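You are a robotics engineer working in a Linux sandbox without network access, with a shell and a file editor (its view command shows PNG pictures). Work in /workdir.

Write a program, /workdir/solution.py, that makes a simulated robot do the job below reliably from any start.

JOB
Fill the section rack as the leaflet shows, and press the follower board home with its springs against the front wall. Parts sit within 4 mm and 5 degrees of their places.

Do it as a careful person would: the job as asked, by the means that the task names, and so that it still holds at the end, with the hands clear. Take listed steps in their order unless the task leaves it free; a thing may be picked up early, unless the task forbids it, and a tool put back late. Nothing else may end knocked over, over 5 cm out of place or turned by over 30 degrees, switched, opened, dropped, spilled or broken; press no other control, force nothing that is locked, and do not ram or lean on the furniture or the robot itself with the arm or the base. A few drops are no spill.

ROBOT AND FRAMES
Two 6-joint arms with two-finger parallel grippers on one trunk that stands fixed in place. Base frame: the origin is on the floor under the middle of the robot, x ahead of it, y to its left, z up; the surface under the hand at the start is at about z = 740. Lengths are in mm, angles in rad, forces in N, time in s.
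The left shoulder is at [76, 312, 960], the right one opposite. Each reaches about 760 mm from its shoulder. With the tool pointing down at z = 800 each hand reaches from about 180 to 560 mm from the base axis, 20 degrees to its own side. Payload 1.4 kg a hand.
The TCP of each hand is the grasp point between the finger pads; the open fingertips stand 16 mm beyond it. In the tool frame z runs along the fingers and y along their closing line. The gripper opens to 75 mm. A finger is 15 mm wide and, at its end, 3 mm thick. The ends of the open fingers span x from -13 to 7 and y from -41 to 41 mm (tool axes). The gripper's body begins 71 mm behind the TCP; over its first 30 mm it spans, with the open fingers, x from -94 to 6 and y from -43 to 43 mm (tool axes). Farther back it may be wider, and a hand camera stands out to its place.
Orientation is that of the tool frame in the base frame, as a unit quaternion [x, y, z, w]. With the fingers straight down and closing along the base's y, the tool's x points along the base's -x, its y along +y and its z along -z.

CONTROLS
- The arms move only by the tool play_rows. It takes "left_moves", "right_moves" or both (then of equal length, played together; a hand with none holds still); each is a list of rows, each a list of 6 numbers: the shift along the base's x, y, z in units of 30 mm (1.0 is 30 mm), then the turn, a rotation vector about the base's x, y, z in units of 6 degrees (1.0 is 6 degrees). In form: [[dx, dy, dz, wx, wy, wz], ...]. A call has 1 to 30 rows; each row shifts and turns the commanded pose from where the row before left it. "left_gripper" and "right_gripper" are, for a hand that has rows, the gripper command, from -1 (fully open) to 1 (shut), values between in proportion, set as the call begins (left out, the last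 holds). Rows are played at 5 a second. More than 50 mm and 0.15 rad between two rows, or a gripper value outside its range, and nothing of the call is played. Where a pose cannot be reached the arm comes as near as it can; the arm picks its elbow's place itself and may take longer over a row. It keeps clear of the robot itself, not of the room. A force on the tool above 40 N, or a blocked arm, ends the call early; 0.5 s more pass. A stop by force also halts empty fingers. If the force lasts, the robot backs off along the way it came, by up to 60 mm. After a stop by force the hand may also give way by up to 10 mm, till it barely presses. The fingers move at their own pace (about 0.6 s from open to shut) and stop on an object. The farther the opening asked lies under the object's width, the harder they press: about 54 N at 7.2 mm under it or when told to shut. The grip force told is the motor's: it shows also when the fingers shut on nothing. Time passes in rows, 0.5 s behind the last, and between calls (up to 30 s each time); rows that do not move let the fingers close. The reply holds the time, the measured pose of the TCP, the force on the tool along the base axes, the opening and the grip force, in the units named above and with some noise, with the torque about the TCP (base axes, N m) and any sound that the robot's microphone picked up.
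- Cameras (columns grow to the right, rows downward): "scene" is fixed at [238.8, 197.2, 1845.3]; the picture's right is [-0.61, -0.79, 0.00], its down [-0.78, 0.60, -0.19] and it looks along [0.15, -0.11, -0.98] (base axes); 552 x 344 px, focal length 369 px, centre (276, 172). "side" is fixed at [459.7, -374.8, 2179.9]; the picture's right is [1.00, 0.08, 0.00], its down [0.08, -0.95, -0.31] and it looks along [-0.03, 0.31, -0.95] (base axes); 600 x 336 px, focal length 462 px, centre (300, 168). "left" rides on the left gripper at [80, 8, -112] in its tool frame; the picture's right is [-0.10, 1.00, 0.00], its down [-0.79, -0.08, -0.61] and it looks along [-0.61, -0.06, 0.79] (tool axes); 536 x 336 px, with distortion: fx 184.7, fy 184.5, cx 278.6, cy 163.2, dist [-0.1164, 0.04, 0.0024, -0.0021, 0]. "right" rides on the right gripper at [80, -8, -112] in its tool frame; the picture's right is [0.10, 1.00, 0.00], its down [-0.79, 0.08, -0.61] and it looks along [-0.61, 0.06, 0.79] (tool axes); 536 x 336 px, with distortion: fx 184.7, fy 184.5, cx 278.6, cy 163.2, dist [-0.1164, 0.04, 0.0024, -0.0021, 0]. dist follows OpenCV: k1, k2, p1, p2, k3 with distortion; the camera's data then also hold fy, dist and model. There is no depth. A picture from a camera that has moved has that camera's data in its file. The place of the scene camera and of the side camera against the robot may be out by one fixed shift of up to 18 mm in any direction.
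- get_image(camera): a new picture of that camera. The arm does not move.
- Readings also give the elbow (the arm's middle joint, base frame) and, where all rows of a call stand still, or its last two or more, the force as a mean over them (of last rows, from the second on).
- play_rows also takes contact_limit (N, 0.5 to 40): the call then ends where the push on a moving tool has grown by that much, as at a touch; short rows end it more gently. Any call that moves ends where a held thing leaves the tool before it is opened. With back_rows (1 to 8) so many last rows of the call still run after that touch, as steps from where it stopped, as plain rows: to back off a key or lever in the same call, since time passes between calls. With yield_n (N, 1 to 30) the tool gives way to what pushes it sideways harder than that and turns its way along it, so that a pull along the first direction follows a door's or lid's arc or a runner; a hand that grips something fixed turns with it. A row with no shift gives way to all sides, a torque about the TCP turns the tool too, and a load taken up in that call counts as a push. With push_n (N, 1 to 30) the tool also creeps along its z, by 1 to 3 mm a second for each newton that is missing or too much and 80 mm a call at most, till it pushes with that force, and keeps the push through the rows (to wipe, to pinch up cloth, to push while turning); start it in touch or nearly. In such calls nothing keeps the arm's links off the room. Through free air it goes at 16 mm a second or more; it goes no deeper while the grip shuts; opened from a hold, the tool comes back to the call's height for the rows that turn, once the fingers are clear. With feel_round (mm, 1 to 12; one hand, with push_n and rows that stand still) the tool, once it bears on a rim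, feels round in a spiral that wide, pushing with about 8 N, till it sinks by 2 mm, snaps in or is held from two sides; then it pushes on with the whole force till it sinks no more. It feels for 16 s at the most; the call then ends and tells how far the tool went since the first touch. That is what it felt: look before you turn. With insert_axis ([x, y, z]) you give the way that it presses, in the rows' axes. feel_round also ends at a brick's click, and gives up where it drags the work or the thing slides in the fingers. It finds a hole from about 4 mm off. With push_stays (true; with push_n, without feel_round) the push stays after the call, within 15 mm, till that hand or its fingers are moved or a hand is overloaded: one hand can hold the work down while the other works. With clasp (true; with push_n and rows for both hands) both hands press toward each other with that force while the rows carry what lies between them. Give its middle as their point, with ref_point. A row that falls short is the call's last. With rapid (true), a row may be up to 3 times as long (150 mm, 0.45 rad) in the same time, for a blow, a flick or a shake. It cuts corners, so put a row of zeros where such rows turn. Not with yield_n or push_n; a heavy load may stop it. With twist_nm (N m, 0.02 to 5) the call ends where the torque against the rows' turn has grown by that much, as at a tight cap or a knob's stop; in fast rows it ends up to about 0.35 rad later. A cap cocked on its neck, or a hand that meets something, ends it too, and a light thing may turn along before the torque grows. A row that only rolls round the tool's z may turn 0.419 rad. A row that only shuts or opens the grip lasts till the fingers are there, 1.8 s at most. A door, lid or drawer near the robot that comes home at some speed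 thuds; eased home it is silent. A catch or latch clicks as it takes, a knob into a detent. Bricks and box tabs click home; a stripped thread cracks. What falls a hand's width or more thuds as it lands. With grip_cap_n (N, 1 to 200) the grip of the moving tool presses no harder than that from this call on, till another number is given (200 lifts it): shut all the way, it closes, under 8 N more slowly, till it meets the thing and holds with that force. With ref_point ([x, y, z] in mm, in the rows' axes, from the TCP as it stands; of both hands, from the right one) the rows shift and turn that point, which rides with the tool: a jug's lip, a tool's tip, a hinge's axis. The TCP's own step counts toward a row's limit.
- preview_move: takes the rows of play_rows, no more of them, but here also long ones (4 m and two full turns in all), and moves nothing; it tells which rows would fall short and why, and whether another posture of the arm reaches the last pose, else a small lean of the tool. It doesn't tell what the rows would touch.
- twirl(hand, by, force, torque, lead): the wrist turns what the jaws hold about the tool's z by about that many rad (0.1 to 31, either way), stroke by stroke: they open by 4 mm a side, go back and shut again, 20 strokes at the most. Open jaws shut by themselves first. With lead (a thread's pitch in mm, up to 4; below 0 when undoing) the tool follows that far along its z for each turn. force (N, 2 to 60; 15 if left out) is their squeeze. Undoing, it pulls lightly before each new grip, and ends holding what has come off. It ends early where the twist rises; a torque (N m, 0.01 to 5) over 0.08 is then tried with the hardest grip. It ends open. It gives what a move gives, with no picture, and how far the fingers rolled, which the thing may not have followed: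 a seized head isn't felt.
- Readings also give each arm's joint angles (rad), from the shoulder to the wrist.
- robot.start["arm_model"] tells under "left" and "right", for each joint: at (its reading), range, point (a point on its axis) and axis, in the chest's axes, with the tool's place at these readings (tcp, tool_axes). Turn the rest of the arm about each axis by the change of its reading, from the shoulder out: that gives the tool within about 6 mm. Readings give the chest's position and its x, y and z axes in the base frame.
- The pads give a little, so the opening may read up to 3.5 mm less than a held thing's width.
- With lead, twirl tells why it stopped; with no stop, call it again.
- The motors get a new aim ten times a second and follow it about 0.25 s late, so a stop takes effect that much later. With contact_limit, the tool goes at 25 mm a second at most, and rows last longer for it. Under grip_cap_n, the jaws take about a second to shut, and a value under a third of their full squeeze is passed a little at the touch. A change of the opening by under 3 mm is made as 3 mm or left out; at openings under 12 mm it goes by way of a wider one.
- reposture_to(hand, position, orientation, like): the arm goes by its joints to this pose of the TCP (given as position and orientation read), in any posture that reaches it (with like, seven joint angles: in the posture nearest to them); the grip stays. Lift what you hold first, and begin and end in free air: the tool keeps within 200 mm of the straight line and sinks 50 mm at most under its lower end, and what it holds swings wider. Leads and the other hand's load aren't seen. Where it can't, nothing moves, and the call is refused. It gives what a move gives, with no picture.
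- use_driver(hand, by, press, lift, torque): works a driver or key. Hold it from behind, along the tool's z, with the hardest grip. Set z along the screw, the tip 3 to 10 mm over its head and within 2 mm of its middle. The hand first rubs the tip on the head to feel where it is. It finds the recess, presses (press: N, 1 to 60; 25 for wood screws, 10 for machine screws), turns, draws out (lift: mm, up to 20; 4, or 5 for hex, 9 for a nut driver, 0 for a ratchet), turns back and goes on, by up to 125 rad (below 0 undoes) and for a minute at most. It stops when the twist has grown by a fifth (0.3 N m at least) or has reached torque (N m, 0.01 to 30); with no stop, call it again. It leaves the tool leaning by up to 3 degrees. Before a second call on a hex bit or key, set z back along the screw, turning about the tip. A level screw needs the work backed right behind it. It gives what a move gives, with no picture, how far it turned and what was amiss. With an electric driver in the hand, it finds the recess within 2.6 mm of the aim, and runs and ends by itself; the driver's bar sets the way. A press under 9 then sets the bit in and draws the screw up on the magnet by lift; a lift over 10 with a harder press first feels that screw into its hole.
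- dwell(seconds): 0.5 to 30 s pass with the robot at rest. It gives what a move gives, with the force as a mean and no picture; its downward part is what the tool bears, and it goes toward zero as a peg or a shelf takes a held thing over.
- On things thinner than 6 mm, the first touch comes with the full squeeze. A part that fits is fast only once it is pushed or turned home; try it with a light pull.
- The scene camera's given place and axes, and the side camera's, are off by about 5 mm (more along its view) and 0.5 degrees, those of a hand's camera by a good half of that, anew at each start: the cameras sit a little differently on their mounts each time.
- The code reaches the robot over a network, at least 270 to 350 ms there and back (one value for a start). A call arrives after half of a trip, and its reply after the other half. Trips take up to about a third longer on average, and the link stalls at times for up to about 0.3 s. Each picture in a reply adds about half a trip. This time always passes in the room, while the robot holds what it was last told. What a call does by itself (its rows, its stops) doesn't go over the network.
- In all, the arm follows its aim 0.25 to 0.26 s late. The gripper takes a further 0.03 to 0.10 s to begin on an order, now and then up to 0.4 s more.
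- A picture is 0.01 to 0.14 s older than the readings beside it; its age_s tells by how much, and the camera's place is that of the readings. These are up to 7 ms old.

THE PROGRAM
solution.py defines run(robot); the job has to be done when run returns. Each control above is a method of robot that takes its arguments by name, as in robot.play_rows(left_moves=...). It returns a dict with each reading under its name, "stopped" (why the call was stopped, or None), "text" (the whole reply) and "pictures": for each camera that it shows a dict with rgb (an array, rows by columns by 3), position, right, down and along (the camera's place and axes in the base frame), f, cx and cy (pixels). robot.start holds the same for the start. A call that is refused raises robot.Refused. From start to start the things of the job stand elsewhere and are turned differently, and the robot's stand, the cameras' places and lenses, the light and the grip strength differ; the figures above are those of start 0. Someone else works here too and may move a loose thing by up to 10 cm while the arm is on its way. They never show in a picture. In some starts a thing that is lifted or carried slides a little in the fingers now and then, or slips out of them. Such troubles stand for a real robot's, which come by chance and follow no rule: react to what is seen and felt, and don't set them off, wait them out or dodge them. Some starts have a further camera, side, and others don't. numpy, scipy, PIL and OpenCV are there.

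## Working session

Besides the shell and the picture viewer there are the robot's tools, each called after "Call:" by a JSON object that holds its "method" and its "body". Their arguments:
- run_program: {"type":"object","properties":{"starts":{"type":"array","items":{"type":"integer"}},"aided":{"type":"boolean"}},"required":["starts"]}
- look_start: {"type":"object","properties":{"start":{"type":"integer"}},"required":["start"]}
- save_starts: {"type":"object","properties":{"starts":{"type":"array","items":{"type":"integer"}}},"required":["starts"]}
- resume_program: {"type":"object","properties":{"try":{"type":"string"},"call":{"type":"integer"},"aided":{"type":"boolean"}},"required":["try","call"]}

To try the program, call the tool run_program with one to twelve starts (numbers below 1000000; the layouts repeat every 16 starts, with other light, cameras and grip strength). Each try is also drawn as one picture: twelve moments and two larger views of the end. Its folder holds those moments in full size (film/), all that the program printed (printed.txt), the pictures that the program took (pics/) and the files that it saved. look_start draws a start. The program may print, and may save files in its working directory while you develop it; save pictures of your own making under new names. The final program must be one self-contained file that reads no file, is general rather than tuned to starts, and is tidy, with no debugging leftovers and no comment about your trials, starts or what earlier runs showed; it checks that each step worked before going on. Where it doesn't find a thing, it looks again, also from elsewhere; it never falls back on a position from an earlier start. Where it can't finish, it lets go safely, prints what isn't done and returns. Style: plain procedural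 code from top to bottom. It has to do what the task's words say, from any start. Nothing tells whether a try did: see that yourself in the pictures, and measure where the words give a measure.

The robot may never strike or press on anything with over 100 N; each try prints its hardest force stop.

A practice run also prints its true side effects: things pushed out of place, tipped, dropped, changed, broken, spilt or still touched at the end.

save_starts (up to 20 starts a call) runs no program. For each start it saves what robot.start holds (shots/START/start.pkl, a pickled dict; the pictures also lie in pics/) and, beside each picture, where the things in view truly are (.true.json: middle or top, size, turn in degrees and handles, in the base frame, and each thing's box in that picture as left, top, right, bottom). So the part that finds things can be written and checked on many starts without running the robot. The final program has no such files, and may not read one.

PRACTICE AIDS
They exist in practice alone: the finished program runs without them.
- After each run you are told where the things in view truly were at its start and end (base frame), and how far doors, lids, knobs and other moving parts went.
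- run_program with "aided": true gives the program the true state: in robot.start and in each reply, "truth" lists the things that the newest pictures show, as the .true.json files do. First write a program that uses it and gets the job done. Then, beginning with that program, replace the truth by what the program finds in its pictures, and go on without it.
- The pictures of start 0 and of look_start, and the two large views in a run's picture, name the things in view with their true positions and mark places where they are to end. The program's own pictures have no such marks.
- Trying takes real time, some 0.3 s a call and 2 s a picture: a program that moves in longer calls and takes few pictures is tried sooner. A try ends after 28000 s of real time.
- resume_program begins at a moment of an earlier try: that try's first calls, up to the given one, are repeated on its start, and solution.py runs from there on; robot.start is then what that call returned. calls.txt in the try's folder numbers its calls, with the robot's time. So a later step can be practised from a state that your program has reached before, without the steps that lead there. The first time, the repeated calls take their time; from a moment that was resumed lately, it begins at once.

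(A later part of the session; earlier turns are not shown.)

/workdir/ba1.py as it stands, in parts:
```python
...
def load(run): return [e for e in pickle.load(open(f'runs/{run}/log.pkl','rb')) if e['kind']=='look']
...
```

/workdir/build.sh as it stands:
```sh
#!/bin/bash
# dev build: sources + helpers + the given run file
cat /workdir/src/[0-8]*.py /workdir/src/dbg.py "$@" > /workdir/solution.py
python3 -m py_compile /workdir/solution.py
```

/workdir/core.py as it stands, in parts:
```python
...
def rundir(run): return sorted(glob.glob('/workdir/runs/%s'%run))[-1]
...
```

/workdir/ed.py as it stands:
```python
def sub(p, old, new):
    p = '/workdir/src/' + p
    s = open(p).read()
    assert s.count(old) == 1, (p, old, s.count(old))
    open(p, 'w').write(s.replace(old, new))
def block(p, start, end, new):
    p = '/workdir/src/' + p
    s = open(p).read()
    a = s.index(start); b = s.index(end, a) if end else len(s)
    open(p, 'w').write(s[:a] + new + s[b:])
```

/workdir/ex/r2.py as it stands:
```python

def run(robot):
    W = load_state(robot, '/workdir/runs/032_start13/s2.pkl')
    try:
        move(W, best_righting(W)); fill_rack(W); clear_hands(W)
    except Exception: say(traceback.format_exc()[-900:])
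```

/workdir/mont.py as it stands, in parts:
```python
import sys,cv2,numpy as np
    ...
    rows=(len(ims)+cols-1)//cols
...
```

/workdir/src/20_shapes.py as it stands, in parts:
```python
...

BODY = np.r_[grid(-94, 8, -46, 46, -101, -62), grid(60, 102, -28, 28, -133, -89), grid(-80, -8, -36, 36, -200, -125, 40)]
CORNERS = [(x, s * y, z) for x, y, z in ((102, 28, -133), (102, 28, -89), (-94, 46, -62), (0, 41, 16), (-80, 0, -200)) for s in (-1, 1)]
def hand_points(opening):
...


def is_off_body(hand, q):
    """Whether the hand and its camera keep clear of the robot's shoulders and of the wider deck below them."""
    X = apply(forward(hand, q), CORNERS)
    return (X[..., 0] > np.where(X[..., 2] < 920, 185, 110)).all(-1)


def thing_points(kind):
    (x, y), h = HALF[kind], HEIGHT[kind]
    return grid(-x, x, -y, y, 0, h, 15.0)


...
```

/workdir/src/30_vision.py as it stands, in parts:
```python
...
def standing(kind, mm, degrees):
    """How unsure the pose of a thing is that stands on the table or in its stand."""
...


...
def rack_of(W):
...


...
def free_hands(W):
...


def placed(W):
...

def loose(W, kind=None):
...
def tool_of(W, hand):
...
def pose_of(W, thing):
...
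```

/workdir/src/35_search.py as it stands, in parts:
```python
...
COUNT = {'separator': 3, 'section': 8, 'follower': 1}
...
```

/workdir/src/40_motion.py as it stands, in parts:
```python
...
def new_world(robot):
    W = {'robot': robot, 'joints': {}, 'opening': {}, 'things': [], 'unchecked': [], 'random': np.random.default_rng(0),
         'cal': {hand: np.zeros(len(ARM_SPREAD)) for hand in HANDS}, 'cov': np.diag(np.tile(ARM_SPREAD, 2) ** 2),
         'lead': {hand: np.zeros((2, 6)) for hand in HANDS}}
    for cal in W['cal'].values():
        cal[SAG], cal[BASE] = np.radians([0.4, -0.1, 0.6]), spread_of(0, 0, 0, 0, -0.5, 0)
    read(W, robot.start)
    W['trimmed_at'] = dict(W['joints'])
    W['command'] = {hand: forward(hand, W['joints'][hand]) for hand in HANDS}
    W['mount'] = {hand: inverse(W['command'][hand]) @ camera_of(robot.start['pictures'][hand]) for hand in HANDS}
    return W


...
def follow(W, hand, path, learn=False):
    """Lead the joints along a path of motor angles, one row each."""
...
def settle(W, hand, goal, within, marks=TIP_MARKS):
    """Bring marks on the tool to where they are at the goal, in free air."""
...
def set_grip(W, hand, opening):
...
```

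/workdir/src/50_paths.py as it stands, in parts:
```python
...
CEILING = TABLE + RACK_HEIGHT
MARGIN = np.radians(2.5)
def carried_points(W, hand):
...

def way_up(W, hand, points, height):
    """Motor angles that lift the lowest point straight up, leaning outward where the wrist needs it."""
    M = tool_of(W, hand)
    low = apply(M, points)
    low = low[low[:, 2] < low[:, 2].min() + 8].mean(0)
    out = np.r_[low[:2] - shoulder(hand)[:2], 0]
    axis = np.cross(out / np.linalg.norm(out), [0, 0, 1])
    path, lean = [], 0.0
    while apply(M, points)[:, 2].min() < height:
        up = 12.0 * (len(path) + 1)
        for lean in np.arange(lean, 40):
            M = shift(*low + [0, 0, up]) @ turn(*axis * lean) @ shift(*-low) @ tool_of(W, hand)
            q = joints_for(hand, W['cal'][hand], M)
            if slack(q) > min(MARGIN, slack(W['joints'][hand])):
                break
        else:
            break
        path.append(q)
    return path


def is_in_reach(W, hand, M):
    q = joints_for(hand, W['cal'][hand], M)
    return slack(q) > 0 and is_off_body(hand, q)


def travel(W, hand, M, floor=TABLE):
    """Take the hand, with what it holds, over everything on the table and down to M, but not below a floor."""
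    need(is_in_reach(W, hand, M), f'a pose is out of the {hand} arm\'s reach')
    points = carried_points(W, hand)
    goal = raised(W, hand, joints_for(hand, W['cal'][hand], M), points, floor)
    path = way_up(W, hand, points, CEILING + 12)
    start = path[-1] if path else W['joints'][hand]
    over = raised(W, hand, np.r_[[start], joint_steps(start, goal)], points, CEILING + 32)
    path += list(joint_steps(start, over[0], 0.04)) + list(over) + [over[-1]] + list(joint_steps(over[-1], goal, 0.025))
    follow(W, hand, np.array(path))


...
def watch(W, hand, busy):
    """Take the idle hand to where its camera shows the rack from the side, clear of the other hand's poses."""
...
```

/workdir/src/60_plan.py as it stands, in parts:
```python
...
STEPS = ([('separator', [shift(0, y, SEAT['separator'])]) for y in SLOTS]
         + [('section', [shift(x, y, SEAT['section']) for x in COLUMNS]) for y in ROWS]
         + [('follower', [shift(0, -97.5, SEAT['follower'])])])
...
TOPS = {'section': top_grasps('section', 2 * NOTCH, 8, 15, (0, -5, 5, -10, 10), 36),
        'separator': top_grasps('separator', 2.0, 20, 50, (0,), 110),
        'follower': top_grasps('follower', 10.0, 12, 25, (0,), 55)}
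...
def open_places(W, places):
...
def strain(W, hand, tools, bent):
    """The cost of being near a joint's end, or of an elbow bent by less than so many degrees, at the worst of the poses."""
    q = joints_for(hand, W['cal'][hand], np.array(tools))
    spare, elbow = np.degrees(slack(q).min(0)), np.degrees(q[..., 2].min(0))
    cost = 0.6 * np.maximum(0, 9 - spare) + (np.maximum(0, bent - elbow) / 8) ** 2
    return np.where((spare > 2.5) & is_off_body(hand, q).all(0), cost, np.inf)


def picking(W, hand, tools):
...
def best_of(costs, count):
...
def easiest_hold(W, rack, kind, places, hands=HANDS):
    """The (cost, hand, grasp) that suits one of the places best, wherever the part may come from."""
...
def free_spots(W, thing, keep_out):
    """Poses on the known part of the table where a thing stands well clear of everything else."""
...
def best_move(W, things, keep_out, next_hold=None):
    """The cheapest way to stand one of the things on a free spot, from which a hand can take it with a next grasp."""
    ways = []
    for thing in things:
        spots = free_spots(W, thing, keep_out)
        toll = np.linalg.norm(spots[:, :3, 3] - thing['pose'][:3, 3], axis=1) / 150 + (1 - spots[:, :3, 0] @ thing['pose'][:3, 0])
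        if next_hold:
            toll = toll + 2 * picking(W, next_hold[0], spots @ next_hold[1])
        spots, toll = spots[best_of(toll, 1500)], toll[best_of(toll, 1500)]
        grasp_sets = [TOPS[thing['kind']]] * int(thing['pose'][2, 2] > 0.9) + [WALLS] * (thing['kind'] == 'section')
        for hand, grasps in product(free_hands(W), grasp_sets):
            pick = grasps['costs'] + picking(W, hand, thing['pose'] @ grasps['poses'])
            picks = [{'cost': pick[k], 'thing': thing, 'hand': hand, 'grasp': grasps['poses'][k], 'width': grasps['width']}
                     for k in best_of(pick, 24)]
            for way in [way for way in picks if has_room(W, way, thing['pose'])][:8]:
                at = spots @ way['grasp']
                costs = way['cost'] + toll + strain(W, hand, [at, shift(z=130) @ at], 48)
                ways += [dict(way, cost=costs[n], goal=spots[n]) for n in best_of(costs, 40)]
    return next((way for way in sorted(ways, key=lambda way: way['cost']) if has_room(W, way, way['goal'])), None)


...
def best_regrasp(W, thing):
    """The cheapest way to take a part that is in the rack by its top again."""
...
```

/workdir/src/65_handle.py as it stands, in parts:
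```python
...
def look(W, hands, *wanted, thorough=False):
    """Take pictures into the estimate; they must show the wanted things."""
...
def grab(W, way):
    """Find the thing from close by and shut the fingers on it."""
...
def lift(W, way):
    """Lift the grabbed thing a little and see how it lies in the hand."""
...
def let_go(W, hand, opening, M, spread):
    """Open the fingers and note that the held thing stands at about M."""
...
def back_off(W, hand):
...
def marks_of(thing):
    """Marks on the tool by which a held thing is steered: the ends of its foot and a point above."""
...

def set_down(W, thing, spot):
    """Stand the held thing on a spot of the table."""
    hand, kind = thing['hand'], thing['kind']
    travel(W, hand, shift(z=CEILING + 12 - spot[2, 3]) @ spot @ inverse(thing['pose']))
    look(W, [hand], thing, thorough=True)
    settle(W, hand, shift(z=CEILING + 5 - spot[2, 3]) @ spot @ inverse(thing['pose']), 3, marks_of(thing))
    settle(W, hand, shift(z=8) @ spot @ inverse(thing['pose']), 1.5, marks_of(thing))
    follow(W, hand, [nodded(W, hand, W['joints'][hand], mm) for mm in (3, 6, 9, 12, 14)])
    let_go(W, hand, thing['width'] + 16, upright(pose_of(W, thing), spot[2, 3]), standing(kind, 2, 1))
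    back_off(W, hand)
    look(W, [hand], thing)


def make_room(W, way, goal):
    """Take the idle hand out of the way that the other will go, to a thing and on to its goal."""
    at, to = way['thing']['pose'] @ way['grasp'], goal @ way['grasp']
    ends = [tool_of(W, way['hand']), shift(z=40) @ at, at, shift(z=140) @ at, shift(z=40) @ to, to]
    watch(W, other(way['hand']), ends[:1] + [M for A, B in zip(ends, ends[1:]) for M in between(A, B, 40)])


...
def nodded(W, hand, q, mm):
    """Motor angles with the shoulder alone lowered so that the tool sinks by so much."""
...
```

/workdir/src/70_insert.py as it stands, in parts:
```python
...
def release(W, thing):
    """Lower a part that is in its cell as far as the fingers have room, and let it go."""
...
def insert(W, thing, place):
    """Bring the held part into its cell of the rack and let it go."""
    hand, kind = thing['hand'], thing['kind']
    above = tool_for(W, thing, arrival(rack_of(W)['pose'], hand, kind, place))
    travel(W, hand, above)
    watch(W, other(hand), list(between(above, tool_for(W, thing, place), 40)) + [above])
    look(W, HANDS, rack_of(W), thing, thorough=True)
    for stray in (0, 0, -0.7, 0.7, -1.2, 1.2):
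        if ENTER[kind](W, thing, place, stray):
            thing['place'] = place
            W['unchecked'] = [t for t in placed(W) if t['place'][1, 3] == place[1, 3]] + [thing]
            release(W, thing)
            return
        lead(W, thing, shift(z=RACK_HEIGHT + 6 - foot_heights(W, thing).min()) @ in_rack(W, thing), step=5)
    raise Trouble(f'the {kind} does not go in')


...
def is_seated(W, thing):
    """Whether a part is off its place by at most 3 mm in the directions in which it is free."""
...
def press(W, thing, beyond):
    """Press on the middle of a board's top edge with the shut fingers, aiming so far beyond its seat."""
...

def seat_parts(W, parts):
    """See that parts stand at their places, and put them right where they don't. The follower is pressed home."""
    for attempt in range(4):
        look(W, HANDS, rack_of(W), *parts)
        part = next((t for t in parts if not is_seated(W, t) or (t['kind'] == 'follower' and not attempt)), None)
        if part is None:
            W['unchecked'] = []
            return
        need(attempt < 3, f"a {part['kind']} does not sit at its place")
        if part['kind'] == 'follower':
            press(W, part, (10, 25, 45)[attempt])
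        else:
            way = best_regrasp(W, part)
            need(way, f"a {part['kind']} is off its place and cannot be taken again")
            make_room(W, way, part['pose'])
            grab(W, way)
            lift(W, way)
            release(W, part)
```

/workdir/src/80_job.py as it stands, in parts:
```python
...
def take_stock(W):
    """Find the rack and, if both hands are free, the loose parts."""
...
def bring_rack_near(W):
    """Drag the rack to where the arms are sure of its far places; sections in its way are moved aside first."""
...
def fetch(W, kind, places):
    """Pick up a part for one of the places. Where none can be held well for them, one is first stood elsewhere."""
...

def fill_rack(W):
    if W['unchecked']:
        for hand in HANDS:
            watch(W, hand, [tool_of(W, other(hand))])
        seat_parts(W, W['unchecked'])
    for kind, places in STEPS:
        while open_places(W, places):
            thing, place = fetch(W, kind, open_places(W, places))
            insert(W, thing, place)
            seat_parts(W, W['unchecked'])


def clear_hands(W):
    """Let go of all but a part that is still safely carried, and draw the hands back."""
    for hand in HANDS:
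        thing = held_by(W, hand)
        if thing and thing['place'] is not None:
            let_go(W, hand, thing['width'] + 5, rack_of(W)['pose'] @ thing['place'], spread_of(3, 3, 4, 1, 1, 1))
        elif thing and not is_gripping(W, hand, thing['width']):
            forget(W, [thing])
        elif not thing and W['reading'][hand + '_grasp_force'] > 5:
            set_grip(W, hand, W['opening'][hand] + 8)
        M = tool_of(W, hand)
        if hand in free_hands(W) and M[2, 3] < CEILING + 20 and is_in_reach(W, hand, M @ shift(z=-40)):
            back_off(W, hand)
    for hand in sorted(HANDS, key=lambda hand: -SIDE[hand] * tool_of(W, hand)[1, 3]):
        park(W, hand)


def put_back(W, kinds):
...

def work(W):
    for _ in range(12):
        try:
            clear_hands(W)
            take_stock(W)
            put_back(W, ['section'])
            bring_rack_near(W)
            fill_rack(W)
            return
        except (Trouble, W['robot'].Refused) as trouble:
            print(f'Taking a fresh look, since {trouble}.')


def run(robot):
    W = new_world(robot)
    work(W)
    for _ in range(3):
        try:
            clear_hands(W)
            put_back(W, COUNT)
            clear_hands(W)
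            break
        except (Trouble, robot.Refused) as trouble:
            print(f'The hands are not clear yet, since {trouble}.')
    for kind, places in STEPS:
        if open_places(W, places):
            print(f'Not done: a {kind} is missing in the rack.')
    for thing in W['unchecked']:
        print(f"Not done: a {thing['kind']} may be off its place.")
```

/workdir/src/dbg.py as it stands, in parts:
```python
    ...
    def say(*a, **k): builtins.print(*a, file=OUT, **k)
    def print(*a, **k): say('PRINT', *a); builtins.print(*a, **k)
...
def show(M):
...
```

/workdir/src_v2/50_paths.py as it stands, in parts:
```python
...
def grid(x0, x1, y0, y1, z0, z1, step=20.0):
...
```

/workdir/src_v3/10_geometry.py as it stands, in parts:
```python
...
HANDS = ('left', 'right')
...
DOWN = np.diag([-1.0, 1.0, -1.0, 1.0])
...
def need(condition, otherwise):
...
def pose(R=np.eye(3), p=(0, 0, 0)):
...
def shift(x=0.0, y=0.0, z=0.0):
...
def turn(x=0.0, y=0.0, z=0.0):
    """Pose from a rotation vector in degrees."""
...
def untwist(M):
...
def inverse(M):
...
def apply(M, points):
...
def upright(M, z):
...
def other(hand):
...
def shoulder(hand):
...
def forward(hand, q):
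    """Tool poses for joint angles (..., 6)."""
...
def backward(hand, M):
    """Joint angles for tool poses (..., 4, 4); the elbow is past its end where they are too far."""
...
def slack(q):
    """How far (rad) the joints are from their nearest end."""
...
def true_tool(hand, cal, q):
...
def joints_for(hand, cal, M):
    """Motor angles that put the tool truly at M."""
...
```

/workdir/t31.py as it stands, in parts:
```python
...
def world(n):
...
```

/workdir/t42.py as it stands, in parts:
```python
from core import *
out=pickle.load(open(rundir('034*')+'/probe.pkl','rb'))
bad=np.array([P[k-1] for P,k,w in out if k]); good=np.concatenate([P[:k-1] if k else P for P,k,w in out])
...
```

```bash
cd /workdir && python3 - <<'EOF'
from ed import *
block('20_shapes.py','def is_off_body','def thing_points','''def body_room(hand, q):
    """How far the hand and its camera keep from the robot's shoulders and from the wider deck below them."""
    X = apply(forward(hand, q), CORNERS)
    return (X[..., 0] - np.where(X[..., 2] < 920, 185, 110)).min(-1)


''')
sub('50_paths.py','slack(q) > 0 and is_off_body(hand, q)','slack(q) > 0 and body_room(hand, q) > -8')
sub('60_plan.py','''    spare, elbow = np.degrees(slack(q).min(0)), np.degrees(q[..., 2].min(0))
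    cost = 0.6 * np.maximum(0, 9 - spare) + (np.maximum(0, bent - elbow) / 8) ** 2
    return np.where((spare > 2.5) & is_off_body(hand, q).all(0), cost, np.inf)''','''    spare, elbow, room = np.degrees(slack(q).min(0)), np.degrees(q[..., 2].min(0)), body_room(hand, q).min(0)
    cost = 0.6 * np.maximum(0, 9 - spare) + (np.maximum(0, bent - elbow) / 8) ** 2 + 0.2 * np.maximum(0, 15 - room)
    return np.where((spare > 2.5) & (room > 0), cost, np.inf)''')
sub('60_plan.py',"The cost of being near a joint's end, or of an elbow bent by less than so many degrees, at the worst of the poses.","The cost of being near a joint's end or the body, or of an elbow bent by less than so many degrees, at the worst pose.")
EOF
(python3 t31.py 0 1 2 3 4 5 6 7 > v/p1.txt & python3 t31.py 8 9 10 11 12 13 14 15 > v/p2.txt; wait); cat v/p1.txt v/p2.txt; python3 -c "
from mont import mont
import cv2,numpy as np
ims=[cv2.imread('v/plan%02d.png'%n) for n in (0,11,5,8,15,4)]
print(ims[0].shape)
cv2.imwrite('v/m.png',np.vstack([np.hstack(ims[:3]),np.hstack(ims[3:])]))"
```

```text
0 15s+3s [move sec11 r 0.9 (306,-75)>(316,-192,15)] [drag rac0 l 7.7 (501,31)>(401,11,0)] l1:0.0/67/h0 l2:0.1/60/h0 l3:0.5/64/h0 l6:0.0/82/h7 l8:0.7/76/h9 l10:0.2/81/h2 l11:1.3/74/h3 r7:0.2/61/h2 l9:2.2/74/h3 l4:3.4/90/h0 [wall sec5 r 3.8 (648,-176)>(532,-192,15)] r5:1.9/75/h3 TROUBLE no follower can be brought to its place
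1 11s+1s [move sec11 r 0.9 (298,-12)>(300,-142,-0)] [drag rac0 l 7.3 (486,77)>(366,57,0)] l1:0.3/66/h0 l2:0.0/68/h0 l3:0.0/82/h0 l6:0.2/71/h6 r7:1.8/59/h12 l8:0.2/74/h2 r9:0.8/58/h3 l10:0.0/85/h1 r11:0.4/67/h2 l4:0.3/97/h1 r5:2.3/100/h2 r12:0.2/65/h16
2 5s+1s [drag rac0 l 7.3 (481,37)>(381,17,-0)] l1:1.7/62/h0 l2:0.3/61/h0 l3:0.0/74/h0 r7:0.9/62/h11 l6:1.0/61/h7 r9:0.3/60/h2 l8:0.4/73/h0 r11:0.0/66/h1 l10:0.3/74/h2 l4:1.0/109/h0 r5:2.2/109/h3 r12:0.0/64/h16
3 4s+1s [drag rac0 r 6.6 (448,-11)>(368,9,0)] l1:0.6/60/h0 l2:0.2/62/h0 l3:0.0/68/h0 r5:0.5/65/h8 l6:0.7/61/h11 r7:0.3/77/h0 l8:0.3/65/h2 r9:0.0/72/h1 l4:0.9/94/h3 r11:0.0/82/h1 l10:2.3/80/h1 r12:0.0/77/h15
4 4s+1s [drag rac0 l 6.4 (440,129)>(400,129,0)] l3:0.2/72/h0 l1:0.0/75/h0 l2:0.0/87/h0 l6:0.5/70/h8 l8:1.3/72/h3 l11:0.5/79/h2 l4:1.3/71/h3 l9:0.4/89/h2 r5:1.3/61/h4 r7:0.6/61/h3 l10:1.7/107/h0 r12:1.2/64/h14
5 1s+2s l1:0.2/62/h0 l2:0.0/68/h0 l3:0.0/81/h0 l4:0.4/79/h5 r5:1.6/59/h12 l6:0.0/67/h1 r7:0.6/62/h3 l8:0.0/82/h1 r11:0.2/66/h2 r9:0.0/73/h1 [wall sec10 l 3.8 (195,262)>(239,242,45)] l10:0.0/92/h1 r12:0.2/70/h16
6 2s+1s l3:0.0/75/h0 l1:0.0/78/h0 l2:0.0/89/h0 l6:0.5/73/h8 l8:1.0/72/h4 l10:0.3/86/h2 l9:1.0/73/h3 l11:0.2/89/h2 l4:0.6/82/h3 r7:1.0/59/h3 l5:2.5/107/h4 r12:1.6/59/h17
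7 5s+1s [drag rac0 l 6.6 (451,54)>(411,34,0)] l1:2.1/59/h0 l2:0.4/62/h0 l3:0.0/69/h0 l4:1.0/62/h4 r9:2.6/59/h12 l6:0.4/72/h0 r7:1.1/58/h3 l8:0.3/74/h2 r5:1.4/63/h3 l11:1.8/81/h1 r10:3.2/94/h3 r12:0.3/61/h16
8 3s+1s [drag rac0 r 5.9 (406,-10)>(366,-50,-0)] l1:1.6/57/h0 l2:0.5/60/h0 l3:0.2/59/h0 r7:0.0/96/h7 r9:0.2/80/h8 r5:0.1/89/h1 r8:3.0/94/h4 l4:0.2/63/h2 l6:2.5/76/h4 l10:0.0/69/h1 l11:3.8/75/h3 r12:1.8/62/h14
9 6s+1s [drag rac0 l 8.3 (506,78)>(366,118,0)] l1:0.4/72/h0 l3:0.0/81/h0 l2:0.0/97/h0 l6:0.5/75/h8 l8:0.8/72/h7 l4:0.3/89/h2 l10:0.6/86/h0 l11:0.2/93/h2 r7:0.6/62/h3 r9:0.4/64/h2 r5:4.5/74/h2 r12:0.8/63/h13
10 3s+1s [drag rac0 l 6.4 (441,-26)>(401,-46,-0)] l1:2.1/63/h0 l2:0.8/60/h0 l3:0.3/61/h0 r5:0.8/63/h7 l4:2.2/57/h12 r7:0.2/72/h0 l6:0.9/61/h3 r9:0.2/76/h2 l8:0.4/63/h2 r11:0.0/84/h1 l10:0.0/64/h1 r12:0.0/85/h16
11 9s+3s [move sec10 l 0.5 (245,196)>(250,273,-15)] [drag rac0 l 6.7 (453,83)>(373,83,0)] l1:0.2/63/h0 l2:0.0/71/h0 l3:0.0/85/h0 l6:0.4/74/h5 r5:2.3/60/h12 l8:0.2/75/h2 r9:1.0/59/h3 l10:0.0/83/h1 r7:0.4/61/h2 l4:0.3/102/h2 TROUBLE no section can be brought to its place
12 10s+2s [move sec11 r 0.6 (313,-241)>(345,-272,30)] [drag rac0 r 7.5 (495,-64)>(395,-64,-0)] l1:1.9/56/h0 l2:0.8/59/h0 l3:0.4/58/h0 r7:1.0/67/h4 l6:1.9/57/h12 r9:0.3/79/h1 l8:0.9/61/h3 r11:0.3/90/h0 l10:0.4/62/h2 [wall sec4 l 3.9 (624,190)>(505,142,-0)] l4:0.1/61/h1 [wall sec5 r 3.8 (639,-283)>(525,-252,-15)] r5:0.2/104/h0 r12:0.3/92/h16
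13 3s+1s [drag rac0 r 7.3 (431,11)>(351,11,0)] l1:0.3/64/h0 l2:0.0/66/h0 l3:0.0/73/h0 l4:0.4/61/h9 r5:0.8/71/h4 l6:0.0/67/h1 r7:0.4/63/h2 l8:0.0/76/h1 r9:0.2/75/h2 l10:0.0/86/h1 r11:0.0/83/h1 r12:0.0/76/h16
14 2s+1s [drag rac0 r 5.6 (400,-49)>(360,-29,-0)] l1:0.9/60/h0 l2:0.3/65/h0 l3:0.0/66/h0 r5:0.7/63/h11 l4:1.1/59/h11 r7:0.2/68/h2 l6:0.4/64/h2 l8:0.0/68/h1 r9:0.0/79/h1 r11:0.0/86/h1 l10:0.9/81/h1 r12:0.0/84/h16
15 4s+3s [drag rac0 l 7.3 (485,102)>(425,102,0)] l1:2.5/62/h0 l3:0.2/66/h0 l2:0.2/83/h0 l6:1.5/63/h10 l8:2.9/68/h4 l10:0.3/71/h2 l11:0.9/74/h0 r9:1.3/60/h4 [wall sec4 l 4.2 (685,230)>(519,292,-0)] l4:0.0/83/h0 r7:2.5/79/h2 [wall sec5 r 4.1 (675,-135)>(519,-142,-0)] [wall sec5 l 5.9 (519,-142)>(519,292,-0)] l5:0.0/86/h1 r12:1.2/62/h14
(260, 483, 3)
```

View /workdir/v/m.png

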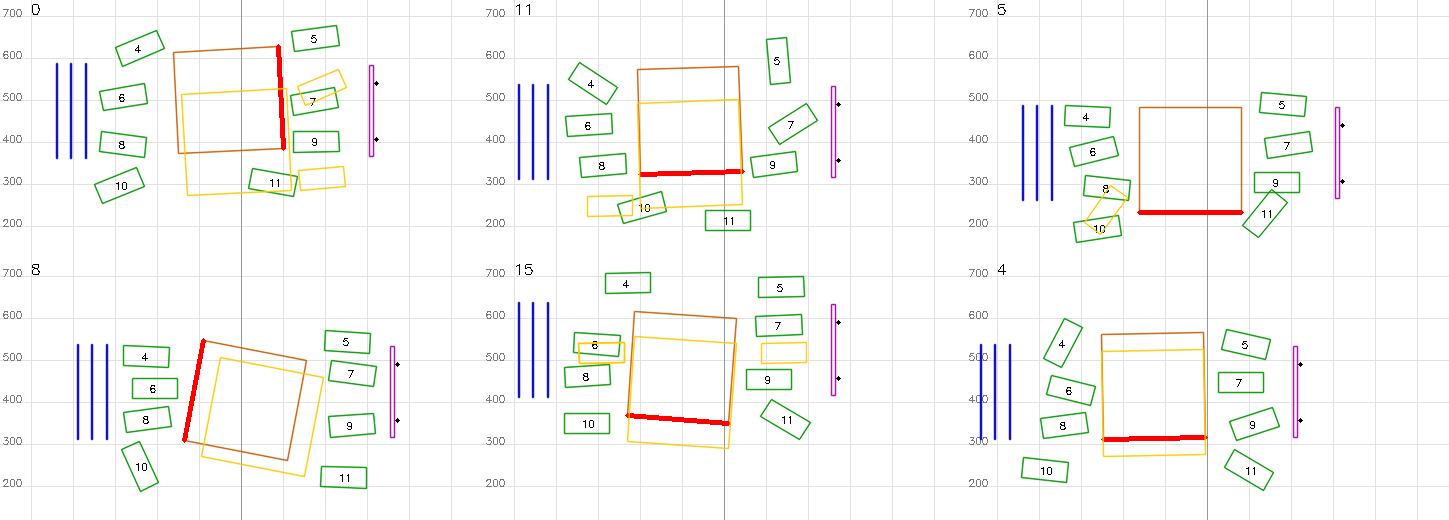

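```bash
cd /workdir && python3 - <<'EOF'
from ed import *
block('50_paths.py','def way_up','def is_in_reach','''def way_up(W, hand, start, height):
    """Motor angles that lift the hand's or its load's lowest point straight up, leaning outward where the wrist needs it."""
    points, M = carried_points(W, hand), start
    low = apply(M, points)
    low = low[low[:, 2] < low[:, 2].min() + 8].mean(0)
    out = np.r_[low[:2] - shoulder(hand)[:2], 0]
    axis = np.cross(out / np.linalg.norm(out), [0, 0, 1])
    path, lean = [joints_for(hand, W['cal'][hand], start)], 0.0
    while apply(M, points)[:, 2].min() < height:
        for lean in np.arange(lean, 40):
            M = shift(*low + [0, 0, 12 * len(path)]) @ turn(*axis * lean) @ shift(*-low) @ start
            q = joints_for(hand, W['cal'][hand], M)
            if slack(q) > min(MARGIN, slack(path[0])):
                break
        else:
            break
        path.append(q)
    return path


''')
sub('50_paths.py','''    path = way_up(W, hand, points, CEILING + 12)
    start = path[-1] if path else W['joints'][hand]
''','''    path = way_up(W, hand, tool_of(W, hand), CEILING + 12)[1:]
    start = path[-1] if path else W['joints'][hand]
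''')
block('65_handle.py','def set_down','def make_room','''def way_down(W, thing, spot):
    return way_up(W, thing['hand'], shift(z=12) @ spot @ inverse(thing['pose']), CEILING + 12)[::-1]


def set_down(W, thing, spot):
    """Stand the held thing on a spot of the table."""
    hand = thing['hand']
    travel(W, hand, true_tool(hand, W['cal'][hand], way_down(W, thing, spot)[0]))
    look(W, [hand], thing, thorough=True)
    follow(W, hand, way_down(W, thing, spot), learn=True)
    look(W, [hand], thing)
    settle(W, hand, shift(z=8) @ spot @ inverse(thing['pose']), 1.5, marks_of(thing))
    follow(W, hand, [nodded(W, hand, W['joints'][hand], mm) for mm in (3, 6, 9, 12, 14)])
    let_go(W, hand, thing['width'] + 16, upright(pose_of(W, thing), spot[2, 3]), standing(thing['kind'], 2, 1))
    back_off(W, hand)
    look(W, [hand], thing)


''')
sub('60_plan.py','''                at = spots @ way['grasp']
                costs = way['cost'] + toll + strain(W, hand, [at, shift(z=130) @ at], 48)
''','''                costs = way['cost'] + toll + picking(W, hand, spots @ way['grasp'])
''')
sub('20_shapes.py','grid(60, 102, -28, 28, -133, -89), grid(-80','grid(55, 107, -33, 33, -138, -84), grid(-80')
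EOF
(python3 t31.py 0 1 5 8 > v/p1.txt & python3 t31.py 11 12 15 > v/p2.txt; wait); cat v/p1.txt v/p2.txt; ./build.sh ex/r2.py
```

```text
0 12s+3s [move sec11 r 0.8 (306,-75)>(316,-192,15)] [drag rac0 l 7.7 (501,31)>(401,11,0)] l1:0.0/67/h0 l2:0.1/60/h0 l3:0.5/64/h0 l6:0.0/82/h7 l8:0.7/76/h9 l10:0.2/81/h2 l11:1.3/74/h3 r7:0.2/61/h2 l9:2.2/74/h3 l4:3.4/90/h0 [wall sec5 r 4.7 (648,-176)>(512,-192,75)] r5:1.9/75/h3 TROUBLE no follower can be brought to its place
1 9s+1s [move sec11 r 0.9 (298,-12)>(300,-142,-0)] [drag rac0 l 7.3 (486,77)>(366,57,0)] l1:0.3/66/h0 l2:0.0/68/h0 l3:0.0/82/h0 l6:0.2/71/h6 r7:1.8/59/h12 l8:0.2/74/h2 r9:0.8/58/h3 l10:0.0/85/h1 r11:0.4/67/h2 l4:0.3/97/h1 r5:2.3/100/h2 r12:0.2/65/h16
5 1s+1s l1:0.2/62/h0 l2:0.0/68/h0 l3:0.0/81/h0 l4:0.4/79/h5 r5:1.6/59/h12 l6:0.0/67/h1 r7:0.6/62/h3 l8:0.0/82/h1 r11:0.2/66/h2 r9:0.0/73/h1 [wall sec10 l 3.4 (195,262)>(239,242,15)] l10:0.0/92/h1 r12:0.2/70/h16
8 3s+1s [drag rac0 r 5.9 (406,-10)>(366,-50,-0)] l1:1.6/57/h0 l2:0.5/60/h0 l3:0.2/59/h0 r7:0.0/96/h7 r9:0.2/80/h8 r5:0.1/89/h1 r8:3.7/87/h3 l4:0.2/63/h2 l6:2.5/76/h4 l10:0.0/69/h1 l11:3.8/75/h3 r12:1.8/62/h14
11 7s+2s [move sec10 l 0.5 (245,196)>(250,273,-15)] [drag rac0 l 6.7 (453,83)>(373,83,0)] l1:0.2/63/h0 l2:0.0/71/h0 l3:0.0/85/h0 l6:0.4/74/h5 r5:2.3/60/h12 l8:0.2/75/h2 r9:1.0/59/h3 l10:0.0/83/h1 r7:0.4/61/h2 l4:0.3/102/h2 TROUBLE no section can be brought to its place
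12 9s+2s [move sec11 r 0.2 (313,-241)>(325,-272,-0)] [drag rac0 r 7.5 (495,-64)>(395,-64,-0)] l1:1.9/56/h0 l2:0.8/59/h0 l3:0.4/58/h0 r7:1.0/67/h4 l6:1.9/57/h12 r9:0.3/79/h1 l8:0.9/61/h3 r11:0.3/90/h0 l10:0.4/62/h2 [wall sec4 l 3.9 (624,190)>(505,142,-0)] l4:0.1/61/h1 [wall sec5 r 4.2 (639,-283)>(465,-292,0)] r5:0.2/104/h0 r12:0.3/92/h16
15 3s+2s [drag rac0 l 7.3 (485,102)>(425,102,0)] l1:2.5/62/h3 l3:0.2/66/h0 l2:0.2/83/h0 l6:1.5/63/h10 l8:2.9/68/h4 l10:0.3/71/h2 l11:0.9/74/h0 r9:1.3/60/h4 [move sec7 r 4.2 (584,-130)>(387,-83,105)] l7:0.1/83/h0 [wall sec4 l 4.1 (685,230)>(537,292,-15)] l4:0.0/86/h1 [wall sec5 r 5.5 (675,-135)>(387,-83,60)] l5:0.4/79/h2 r12:1.2/62/h14
```

Call:
{"method": "resume_program", "body": {"try": "runs/032_start13", "call": 513, "aided": true}}

```text
start 13: the program ran to its end; ended at 1349 s after 87 calls; force stops 0; side effects: sr sec7 is still touched; picture: runs/036_start13/film.png
truly, at the start (base frame, mm): section rack middle [431.0, 11.0, 798.0], turned -87.0 degrees; separator middle [425.0, 389.0, 792.0], turned 0.0 degrees; separator middle [425.0, 356.0, 792.0], turned 0.0 degrees; separator middle [425.0, 321.0, 792.0], turned 0.0 degrees; comb section middle [521.0, 237.0, 794.0], turned -88.0 degrees; comb section middle [506.0, -247.0, 794.0], turned -99.0 degrees; comb section middle [436.0, 223.0, 794.0], turned -97.0 degrees; comb section middle [420.0, -251.0, 794.0], turned -93.0 degrees; comb section middle [346.0, 226.0, 794.0], turned -88.0 degrees; comb section middle [334.0, -218.0, 794.0], turned -90.0 degrees; comb section middle [268.0, 237.0, 794.0], turned -89.0 degrees; comb section middle [245.0, -208.0, 794.0], turned -82.0 degrees; sprung follower board middle [425.0, -354.0,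 802.0], turned -180.0 degrees
truly, at the end (base frame, mm): section rack middle [360.0, -6.0, 798.0], turned -87.0 degrees; separator middle [320.0, -8.0, 800.0], turned -87.0 degrees; separator middle [371.0, -6.0, 800.0], turned -87.0 degrees; separator middle [423.0, -3.0, 800.0], turned -87.0 degrees; comb section middle [521.0, 237.0, 794.0], turned -88.0 degrees; comb section middle [507.0, -247.0, 794.0], turned -99.0 degrees; comb section middle [446.0, 52.0, 800.0], turned 93.0 degrees; comb section middle [451.0, -56.0, 800.0], turned 93.0 degrees; comb section middle [395.0, 51.0, 800.0], turned 93.0 degrees; comb section middle [401.0, -58.0, 800.0], turned 93.0 degrees; comb section middle [342.0, 42.0, 800.0], turned 93.0 degrees; comb section middle [345.0, -64.0, 915.0], turned -87.0 degrees; sprung follower board middle [425.0, -354.0, 802.0], turned -180.0 degrees; leaflet middle [722.0, 0.0, 873.0], turned -102.0 degrees
```

```bash
cd /workdir && cat runs/036_start13/out.txt | cut -c1-200
```

```text
-- lying section 12 at [ 321. -208.] right cost 6.5 G [-52.5  -6.   50.9] [ 90. -30. 180.] -> [ 387. -201.] -62 t 1174.5
    1 grab      79 c [202.3 -51.7  23.9] z -0.3..-0.0 rot [ 0.1 -0.  -6. ] 
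      grip 2.3
    2 lift      85 c [201.8 -51.3  43.5] z 18.2..68.0 rot [-89.5   5.5  -4. ] T [202.7 -48.7  49. ] tilt 90 foot 25 R 360 -6 -87
    3 set_down  83 c [195.9  14.7 181.4] z 127.0..127.8 rot [-0.4  0.2 24.1] T [198.8   9.6 183. ] tilt 180 foot 129 R 360 -6 -87
    4 set_down  81 c [198.2  14.2  64. ] z 9.2..10.7 rot [-0.8  0.4 24.2] T [200.7   8.5  65. ] tilt 179 foot 11 R 360 -6 -87
      let go c [196.9  12.6  53.3] z -2.0..0.6 rot [-1.4  0.5 24.5] open 19
    5 set_down  65 c [195.9   8.   53.9] z -0.1..-0.0 rot [ 0.  -0.  21.9] T [200.6   6.5  54. ] tilt 180 foot 0 R 360 -6 -87
STATE s1 t 1222.1 calls 22
-- section 12 at [ 379. -199.] right cost 0.2 G [  1.4  -0.  114.4] [ -0.  10. 180.] -> [ 54. -15.] 0 t 1227.7
    6 grab      81 c [199.8   6.2  53.9] z -0.2..-0.1 rot [ 0.  -0.  23.7] T [200.6   6.5  54. ] tilt 180 foot 0 R 360 -6 -87
      grip 36.9
    7 lift      69 c [198.5   4.8  79.1] z 24.6..25.5 rot [-0.3 -0.4 24. ] T [200.6   6.5  80. ] tilt 180 foot 26 R 360 -6 -87
    8 insert    84/73 c [ 56.1 -17.  185.3] z 126.9..136.1 rot [-0.3  4.8  0.7] T [ 57.2 -16.  186. ] tilt 176 foot 128 R 360 -6 -87
      lined     c [ 54.6 -15.6 178.8] z 120.6..129.4 rot [-0.5  4.4  0.4] q3 77
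    9 enter_rim 82/75 c [ 53.9 -18.1 166.2] z 111.0..113.5 rot [0.1 1.3 0.1] T [ 55.2 -16.9 167. ] tilt 179 foot 113 R 360 -6 -87
   10 line_up   82/78 c [ 54.8 -15.4 177.7] z 120.1..127.6 rot [ 0.4  3.8 -0.2] T [ 56.3 -14.  178. ] tilt 177 foot 121 R 360 -6 -87
      lined     c [ 54.8 -15.4 177.7] z 120.1..127.6 rot [ 0.4  3.8 -0.2] q3 78
   11 enter_rim 83/78 c [ 53.9 -19.3 166.9] z 111.7..114.1 rot [0.3 1.1 0.2] T [ 55.1 -17.9 167. ] tilt 179 foot 113 R 360 -6 -87
   12 line_up   84/78 c [ 54.2 -16.4 178.6] z 120.6..128.9 rot [ 0.8  4.1 -0.1] T [ 55.3 -14.9 179. ] tilt 176 foot 121 R 360 -6 -87
      lined     c [ 54.2 -16.4 178.6] z 120.6..128.9 rot [ 0.8  4.1 -0.1] q3 78
   13 enter_rim 83/77 c [ 54.  -19.1 166.8] z 111.6..114.0 rot [0.2 1.1 0.3] T [ 55.1 -17.9 167. ] tilt 179 foot 113 R 360 -6 -87
   14 line_up   83/80 c [ 54.3 -14.3 178.4] z 120.4..128.7 rot [0.6 4.1 0.2] T [ 55.4 -12.9 179. ] tilt 176 foot 121 R 360 -6 -87
      lined     c [ 54.3 -14.3 178.4] z 120.4..128.7 rot [0.6 4.1 0.2] q3 78
   15 enter_rim 82/74 c [ 53.9 -18.5 166.3] z 111.1..113.6 rot [0.4 1.1 0.1] T [ 55.1 -17.9 168. ] tilt 179 foot 113 R 360 -6 -87
   16 line_up   83/76 c [ 55.1 -17.1 180.5] z 122.4..130.9 rot [0.5 4.3 0.2] T [ 56.2 -16.  181. ] tilt 176 foot 123 R 360 -6 -87
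      lined     c [ 55.1 -17.1 180.5] z 122.4..130.9 rot [0.5 4.3 0.2] q3 78
   17 enter_rim 83/76 c [ 54.3 -20.  166.9] z 111.8..114.0 rot [0.3 1.  0. ] T [ 55.1 -18.9 168. ] tilt 179 foot 113 R 360 -6 -87
   18 line_up   84/72 c [ 53.9 -13.7 178.6] z 120.9..128.5 rot [ 0.9  3.6 -0.2] T [ 55.5 -11.9 179. ] tilt 176 foot 121 R 360 -6 -87
      lined     c [ 54.6 -14.3 178.7] z 120.7..129.0 rot [0.2 4.3 0.2] q3 78
   19 enter_rim 83/71 c [ 54.5 -17.1 166.4] z 110.9..113.9 rot [0.4 1.4 0.4] T [ 55.2 -15.9 167. ] tilt 179 foot 112 R 360 -6 -87
Traceback (most recent call last):
  File "solution.py", line 1851, in run
    move(W, best_righting(W)); fill_rack(W); clear_hands(W)
                               ~~~~~~~~~^^^
  File "solution.py", line 1662, in fill_rack
    insert(W, thing, place)
    ~~~~~~^^^^^^^^^^^^^^^^^
  File "solution.py", line 1514, in insert
    raise Trouble(f'the {kind} does not go in')
<run_path>.Trouble: the section does not go in
```

```bash
cd /workdir && python3 - <<'EOF'
from ed import *
sub('40_motion.py',"'unchecked': [], ","'done': False, ")
sub('70_insert.py','''            W['unchecked'] = [t for t in placed(W) if t['place'][1, 3] == place[1, 3]] + [thing]
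''','')
block('70_insert.py','def seat_parts',None,'''def seat_parts(W):
    """See that the parts that are still free to shift stand at their places, and put them right where they don't."""
    parts = [t for t in placed(W) if t['kind'] == 'section' and t['place'][1, 3] == front_row(W)]
    parts += [t for t in placed(W) if t['kind'] == 'follower' or (t['kind'] == 'separator' and not parts)]
    for attempt in range(4):
        look(W, HANDS, rack_of(W), *parts)
        part = next((t for t in parts if not is_seated(W, t) or (t['kind'] == 'follower' and not attempt)), None)
        if part is None:
            return
        need(attempt < 3, f"a {part['kind']} does not sit at its place")
        if part['kind'] == 'follower':
            press(W, part, (10, 25, 45)[attempt])
        else:
            way = best_regrasp(W, part)
            need(way, f"a {part['kind']} is off its place and cannot be taken again")
            make_room(W, way, part['pose'])
            grab(W, way)
            lift(W, way)
            release(W, part)
''')
sub('70_insert.py','''def seat_parts''','''def front_row(W):
    return min(t['place'][1, 3] for t in placed(W) if t['kind'] == 'section')


def seat_parts''')
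block('80_job.py','def fill_rack','def clear_hands','''def fill_rack(W):
    if placed(W) and len(free_hands(W)) == 2:
        for hand in HANDS:
            watch(W, hand, [tool_of(W, other(hand))])
        seat_parts(W)
    for kind, places in STEPS:
        while open_places(W, places):
            insert(W, *fetch(W, kind, open_places(W, places)))
            seat_parts(W)


''')
block('80_job.py','def work',None,'''def work(W):
    """Returns whether the job is done."""
    for _ in range(12):
        try:
            clear_hands(W)
            take_stock(W)
            put_back(W, ['section'])
            bring_rack_near(W)
            fill_rack(W)
            return True
        except (Trouble, W['robot'].Refused) as trouble:
            print(f'Taking a fresh look, since {trouble}.')
    return False


def run(robot):
    W = new_world(robot)
    done = work(W)
    for _ in range(3):
        try:
            clear_hands(W)
            put_back(W, COUNT)
            clear_hands(W)
            break
        except (Trouble, robot.Refused) as trouble:
            print(f'The hands are not clear yet, since {trouble}.')
    if not done:
        missing = [kind for kind, places in STEPS for _ in open_places(W, places)]
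        print('Not done:', f"still to go in: {', '.join(missing)}." if missing else 'the follower is not pressed home.')
''')
sub('40_motion.py',"'done': False, ","")
EOF
cat > t43.py <<'EOF'
from t31 import *
for n in (0,11):
    W=world(n)
    try: bring_rack_near(W); fill_rack(W)
    except Trouble as e: print(e)
    t=loose(W)[0] if n==0 else loose(W,'section')[0]; kind=t['kind']; rack=rack_of(W)['pose']
    places=[open_places(W,p) for k,p in STEPS if open_places(W,p)][0]
    print(n,W['table'],show(t['pose']),[p[:3,3] for p in places])
    for h in HANDS:
        least,hand,grasp=easiest_hold(W,rack,kind,places,[h]); print(h,least,show(grasp))
        spots=free_spots(W,t,[]); c=picking(W,h,spots@grasp); print(len(spots),np.isfinite(c).sum(),[show(spots[k]) for k in best_of(c,3)])
        G=TOPS[kind]; p=picking(W,h,t['pose']@G['poses']); print('picks',np.isfinite(p).sum(),p.min())
EOF
python3 t43.py
```

```text
no follower can be brought to its place
0 (array([ 256.52, -349.6 ]), array([591., 479.])) [ 475.  -309.6  748. ] [-180.    0.    0.] [array([  0. , -97.5,   6. ])]
left 3.0272643945525743 [-14.8   0.  109.8] [180.  35. 180.]
700 249 ['[315.5 360.6 740. ] [90.  0.  0.]', '[295.9 360.6 740. ] [90.  0.  0.]', '[276.2 360.6 740. ] [90.  0.  0.]']
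picks 0 inf
right 0.16143822672277378 [ -0.7   0.  110.4] [180.  10. 180.]
700 95 ['[ 354.9 -211.5  740. ] [30.  0.  0.]', '[ 354.9 -211.5  740. ] [45.  0.  0.]', '[ 374.6 -211.5  740. ] [-15.   0.   0.]']
picks 40 0.0
no section can be brought to its place
11 (array([ 191. , -299.6]), array([543., 529.])) [215.  -8. 740.] [-90.   0.   0.] [array([ 54.3, -65.8,   6. ])]
left 0.36 [ -2.1   0.  114.2] [180.  15. 180.]
1736 555 ['[445.2 272.5 740. ] [-15.   0.   0.]', '[308.3 292.3 740. ] [-105.    0.    0.]', '[249.7 292.3 740. ] [-105.    0.    0.]']
picks 0 inf
right 0.04000000000000001 [  0.7  -0.  114.5] [ -0.   5. 180.]
1736 594 ['[ 406.1 -122.   740. ] [-60.   0.   0.]', '[ 406.1 -141.8  740. ] [120.   0.   0.]', '[ 386.6 -122.   740. ] [-165.    0.    0.]']
picks 0 inf
```

```bash
cd /workdir && cat > ex/r3.py <<'EOF'

def run(robot):
    import re
    W = new_world(robot); rng = np.random.default_rng(1); out = []; h = 'right'
    set_grip(W, h, 57)
    while len(out) < 260:
        M = shift(280, rng.uniform(-330, 40), rng.uniform(830, 890)) @ turn(z=rng.uniform(-180, 180)) @ turn(x=rng.uniform(-15, 15)) @ turn(y=rng.uniform(-35, 35)) @ DOWN
        line = np.array([shift(-6 * k) @ M for k in range(24)]); qs = backward(h, line)
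        if slack(qs).min() < 0.02: continue
        q0 = backward(h, W['command'][h]); top = backward(h, shift(z=40) @ M)
        P = np.r_[forward(h, q0 + (top - q0) * np.arange(1, 7)[:, None] / 6), line]; rows = []; last = W['command'][h]
        for step in P:
            rows.append(np.r_[(step[:3, 3] - last[:3, 3]) / 30, np.degrees(untwist(step @ inverse(last))[3:]) / 6].tolist()); last = step
        r = robot.preview_move(**{h + '_moves': rows})
        m = re.search(r'row (\d+): ([^;]*);', r['text'])
        out.append((P, int(m.group(1)) if m else 0, m.group(2) if m else ''))
    pickle.dump(out, open('probe.pkl', 'wb')); say(r['text'])
EOF
./build.sh ex/r3.py
```

```text
(no output)
```

Call:
{"method": "run_program", "body": {"starts": [11], "aided": true}}

```text
start 11: the program ran to its end; ended at 77 s after 261 calls; force stops 0; side effects: none; picture: runs/037_start11/film.png
truly, at the start (base frame, mm): section rack middle [453.0, 83.0, 798.0], turned -88.0 degrees; separator middle [425.0, 489.0, 792.0], turned 0.0 degrees; separator middle [425.0, 456.0, 792.0], turned 0.0 degrees; separator middle [425.0, 421.0, 792.0], turned 0.0 degrees; comb section middle [541.0, 314.0, 794.0], turned -123.0 degrees; comb section middle [595.0, -128.0, 794.0], turned -175.0 degrees; comb section middle [442.0, 322.0, 794.0], turned -86.0 degrees; comb section middle [444.0, -163.0, 794.0], turned -58.0 degrees; comb section middle [346.0, 289.0, 794.0], turned -86.0 degrees; comb section middle [348.0, -118.0, 794.0], turned -82.0 degrees; comb section middle [245.0, 196.0, 794.0], turned -74.0 degrees; comb section middle [215.0, -8.0, 794.0], turned -90.0 degrees; sprung follower board middle [425.0, -254.0, 802.0], turned -180.0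 degrees
truly, at the end (base frame, mm): section rack middle [453.0, 83.0, 798.0], turned -88.0 degrees; separator middle [425.0, 489.0, 792.0], turned 0.0 degrees; separator middle [425.0, 456.0, 792.0], turned 0.0 degrees; separator middle [425.0, 421.0, 792.0], turned 0.0 degrees; comb section middle [541.0, 314.0, 794.0], turned -123.0 degrees; comb section middle [595.0, -128.0, 794.0], turned -175.0 degrees; comb section middle [442.0, 322.0, 794.0], turned -86.0 degrees; comb section middle [444.0, -163.0, 794.0], turned -58.0 degrees; comb section middle [346.0, 289.0, 794.0], turned -86.0 degrees; comb section middle [348.0, -118.0, 794.0], turned -82.0 degrees; comb section middle [245.0, 196.0, 794.0], turned -74.0 degrees; comb section middle [215.0, -8.0, 794.0], turned -90.0 degrees; sprung follower board middle [425.0, -254.0, 802.0], turned -180.0 degrees
```

```bash
cd /workdir && cat runs/037*/out.txt | cut -c1-600; cat > t44.py <<'EOF'
from core import *
from collections import Counter
out=pickle.load(open(rundir('037*')+'/probe.pkl','rb'))
print(Counter(w for P,k,w in out), Counter(k for P,k,w in out).most_common(30))
bad=np.array([P[k-1] for P,k,w in out if k>7 and 'body' in w])
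H=hand_points(57)
im=np.full((700,900,3),255,np.uint8)
for M in bad:
    X=apply(M,H); 
    # front outline of the hand in x-z
    hull=cv2.convexHull(np.round(np.c_[(X[:,0]-40)*3,(1050-X[:,2])*3]).astype(np.int32))
    cv2.polylines(im,[hull],True,(0,0,0),1)
for x in range(60,340,20): cv2.putText(im,str(x),((x-40)*3-10,690),0,0.4,(0,0,255)); cv2.line(im,((x-40)*3,0),((x-40)*3,680),(200,200,255))
for z in range(820,1050,20): cv2.putText(im,str(z),(0,(1050-z)*3),0,0.4,(0,0,255)); cv2.line(im,(30,(1050-z)*3),(900,(1050-z)*3),(200,200,255))
cv2.imwrite('v/m.png',im)
EOF
python3 t44.py
```

```text
right hand would fall short: row 24, 25, 26, 27, 28, 29, 30 (row 24: the arm would meet the robot's body; short by 6.0 mm and 0.0 rad; no clear posture reaches the last pose from here)
Counter({"the arm would meet the robot's body": 222, '': 33, 'joint 4 at its end (1 is at the shoulder)': 5}) [(22, 53), (21, 42), (0, 33), (23, 26), (24, 25), (19, 10), (25, 9), (26, 9), (18, 6), (27, 5), (16, 4), (20, 4), (29, 4), (14, 4), (11, 4), (28, 4), (4, 3), (7, 2), (8, 2), (15, 2), (30, 2), (17, 2), (12, 1), (5, 1), (13, 1), (9, 1), (6, 1)]
```

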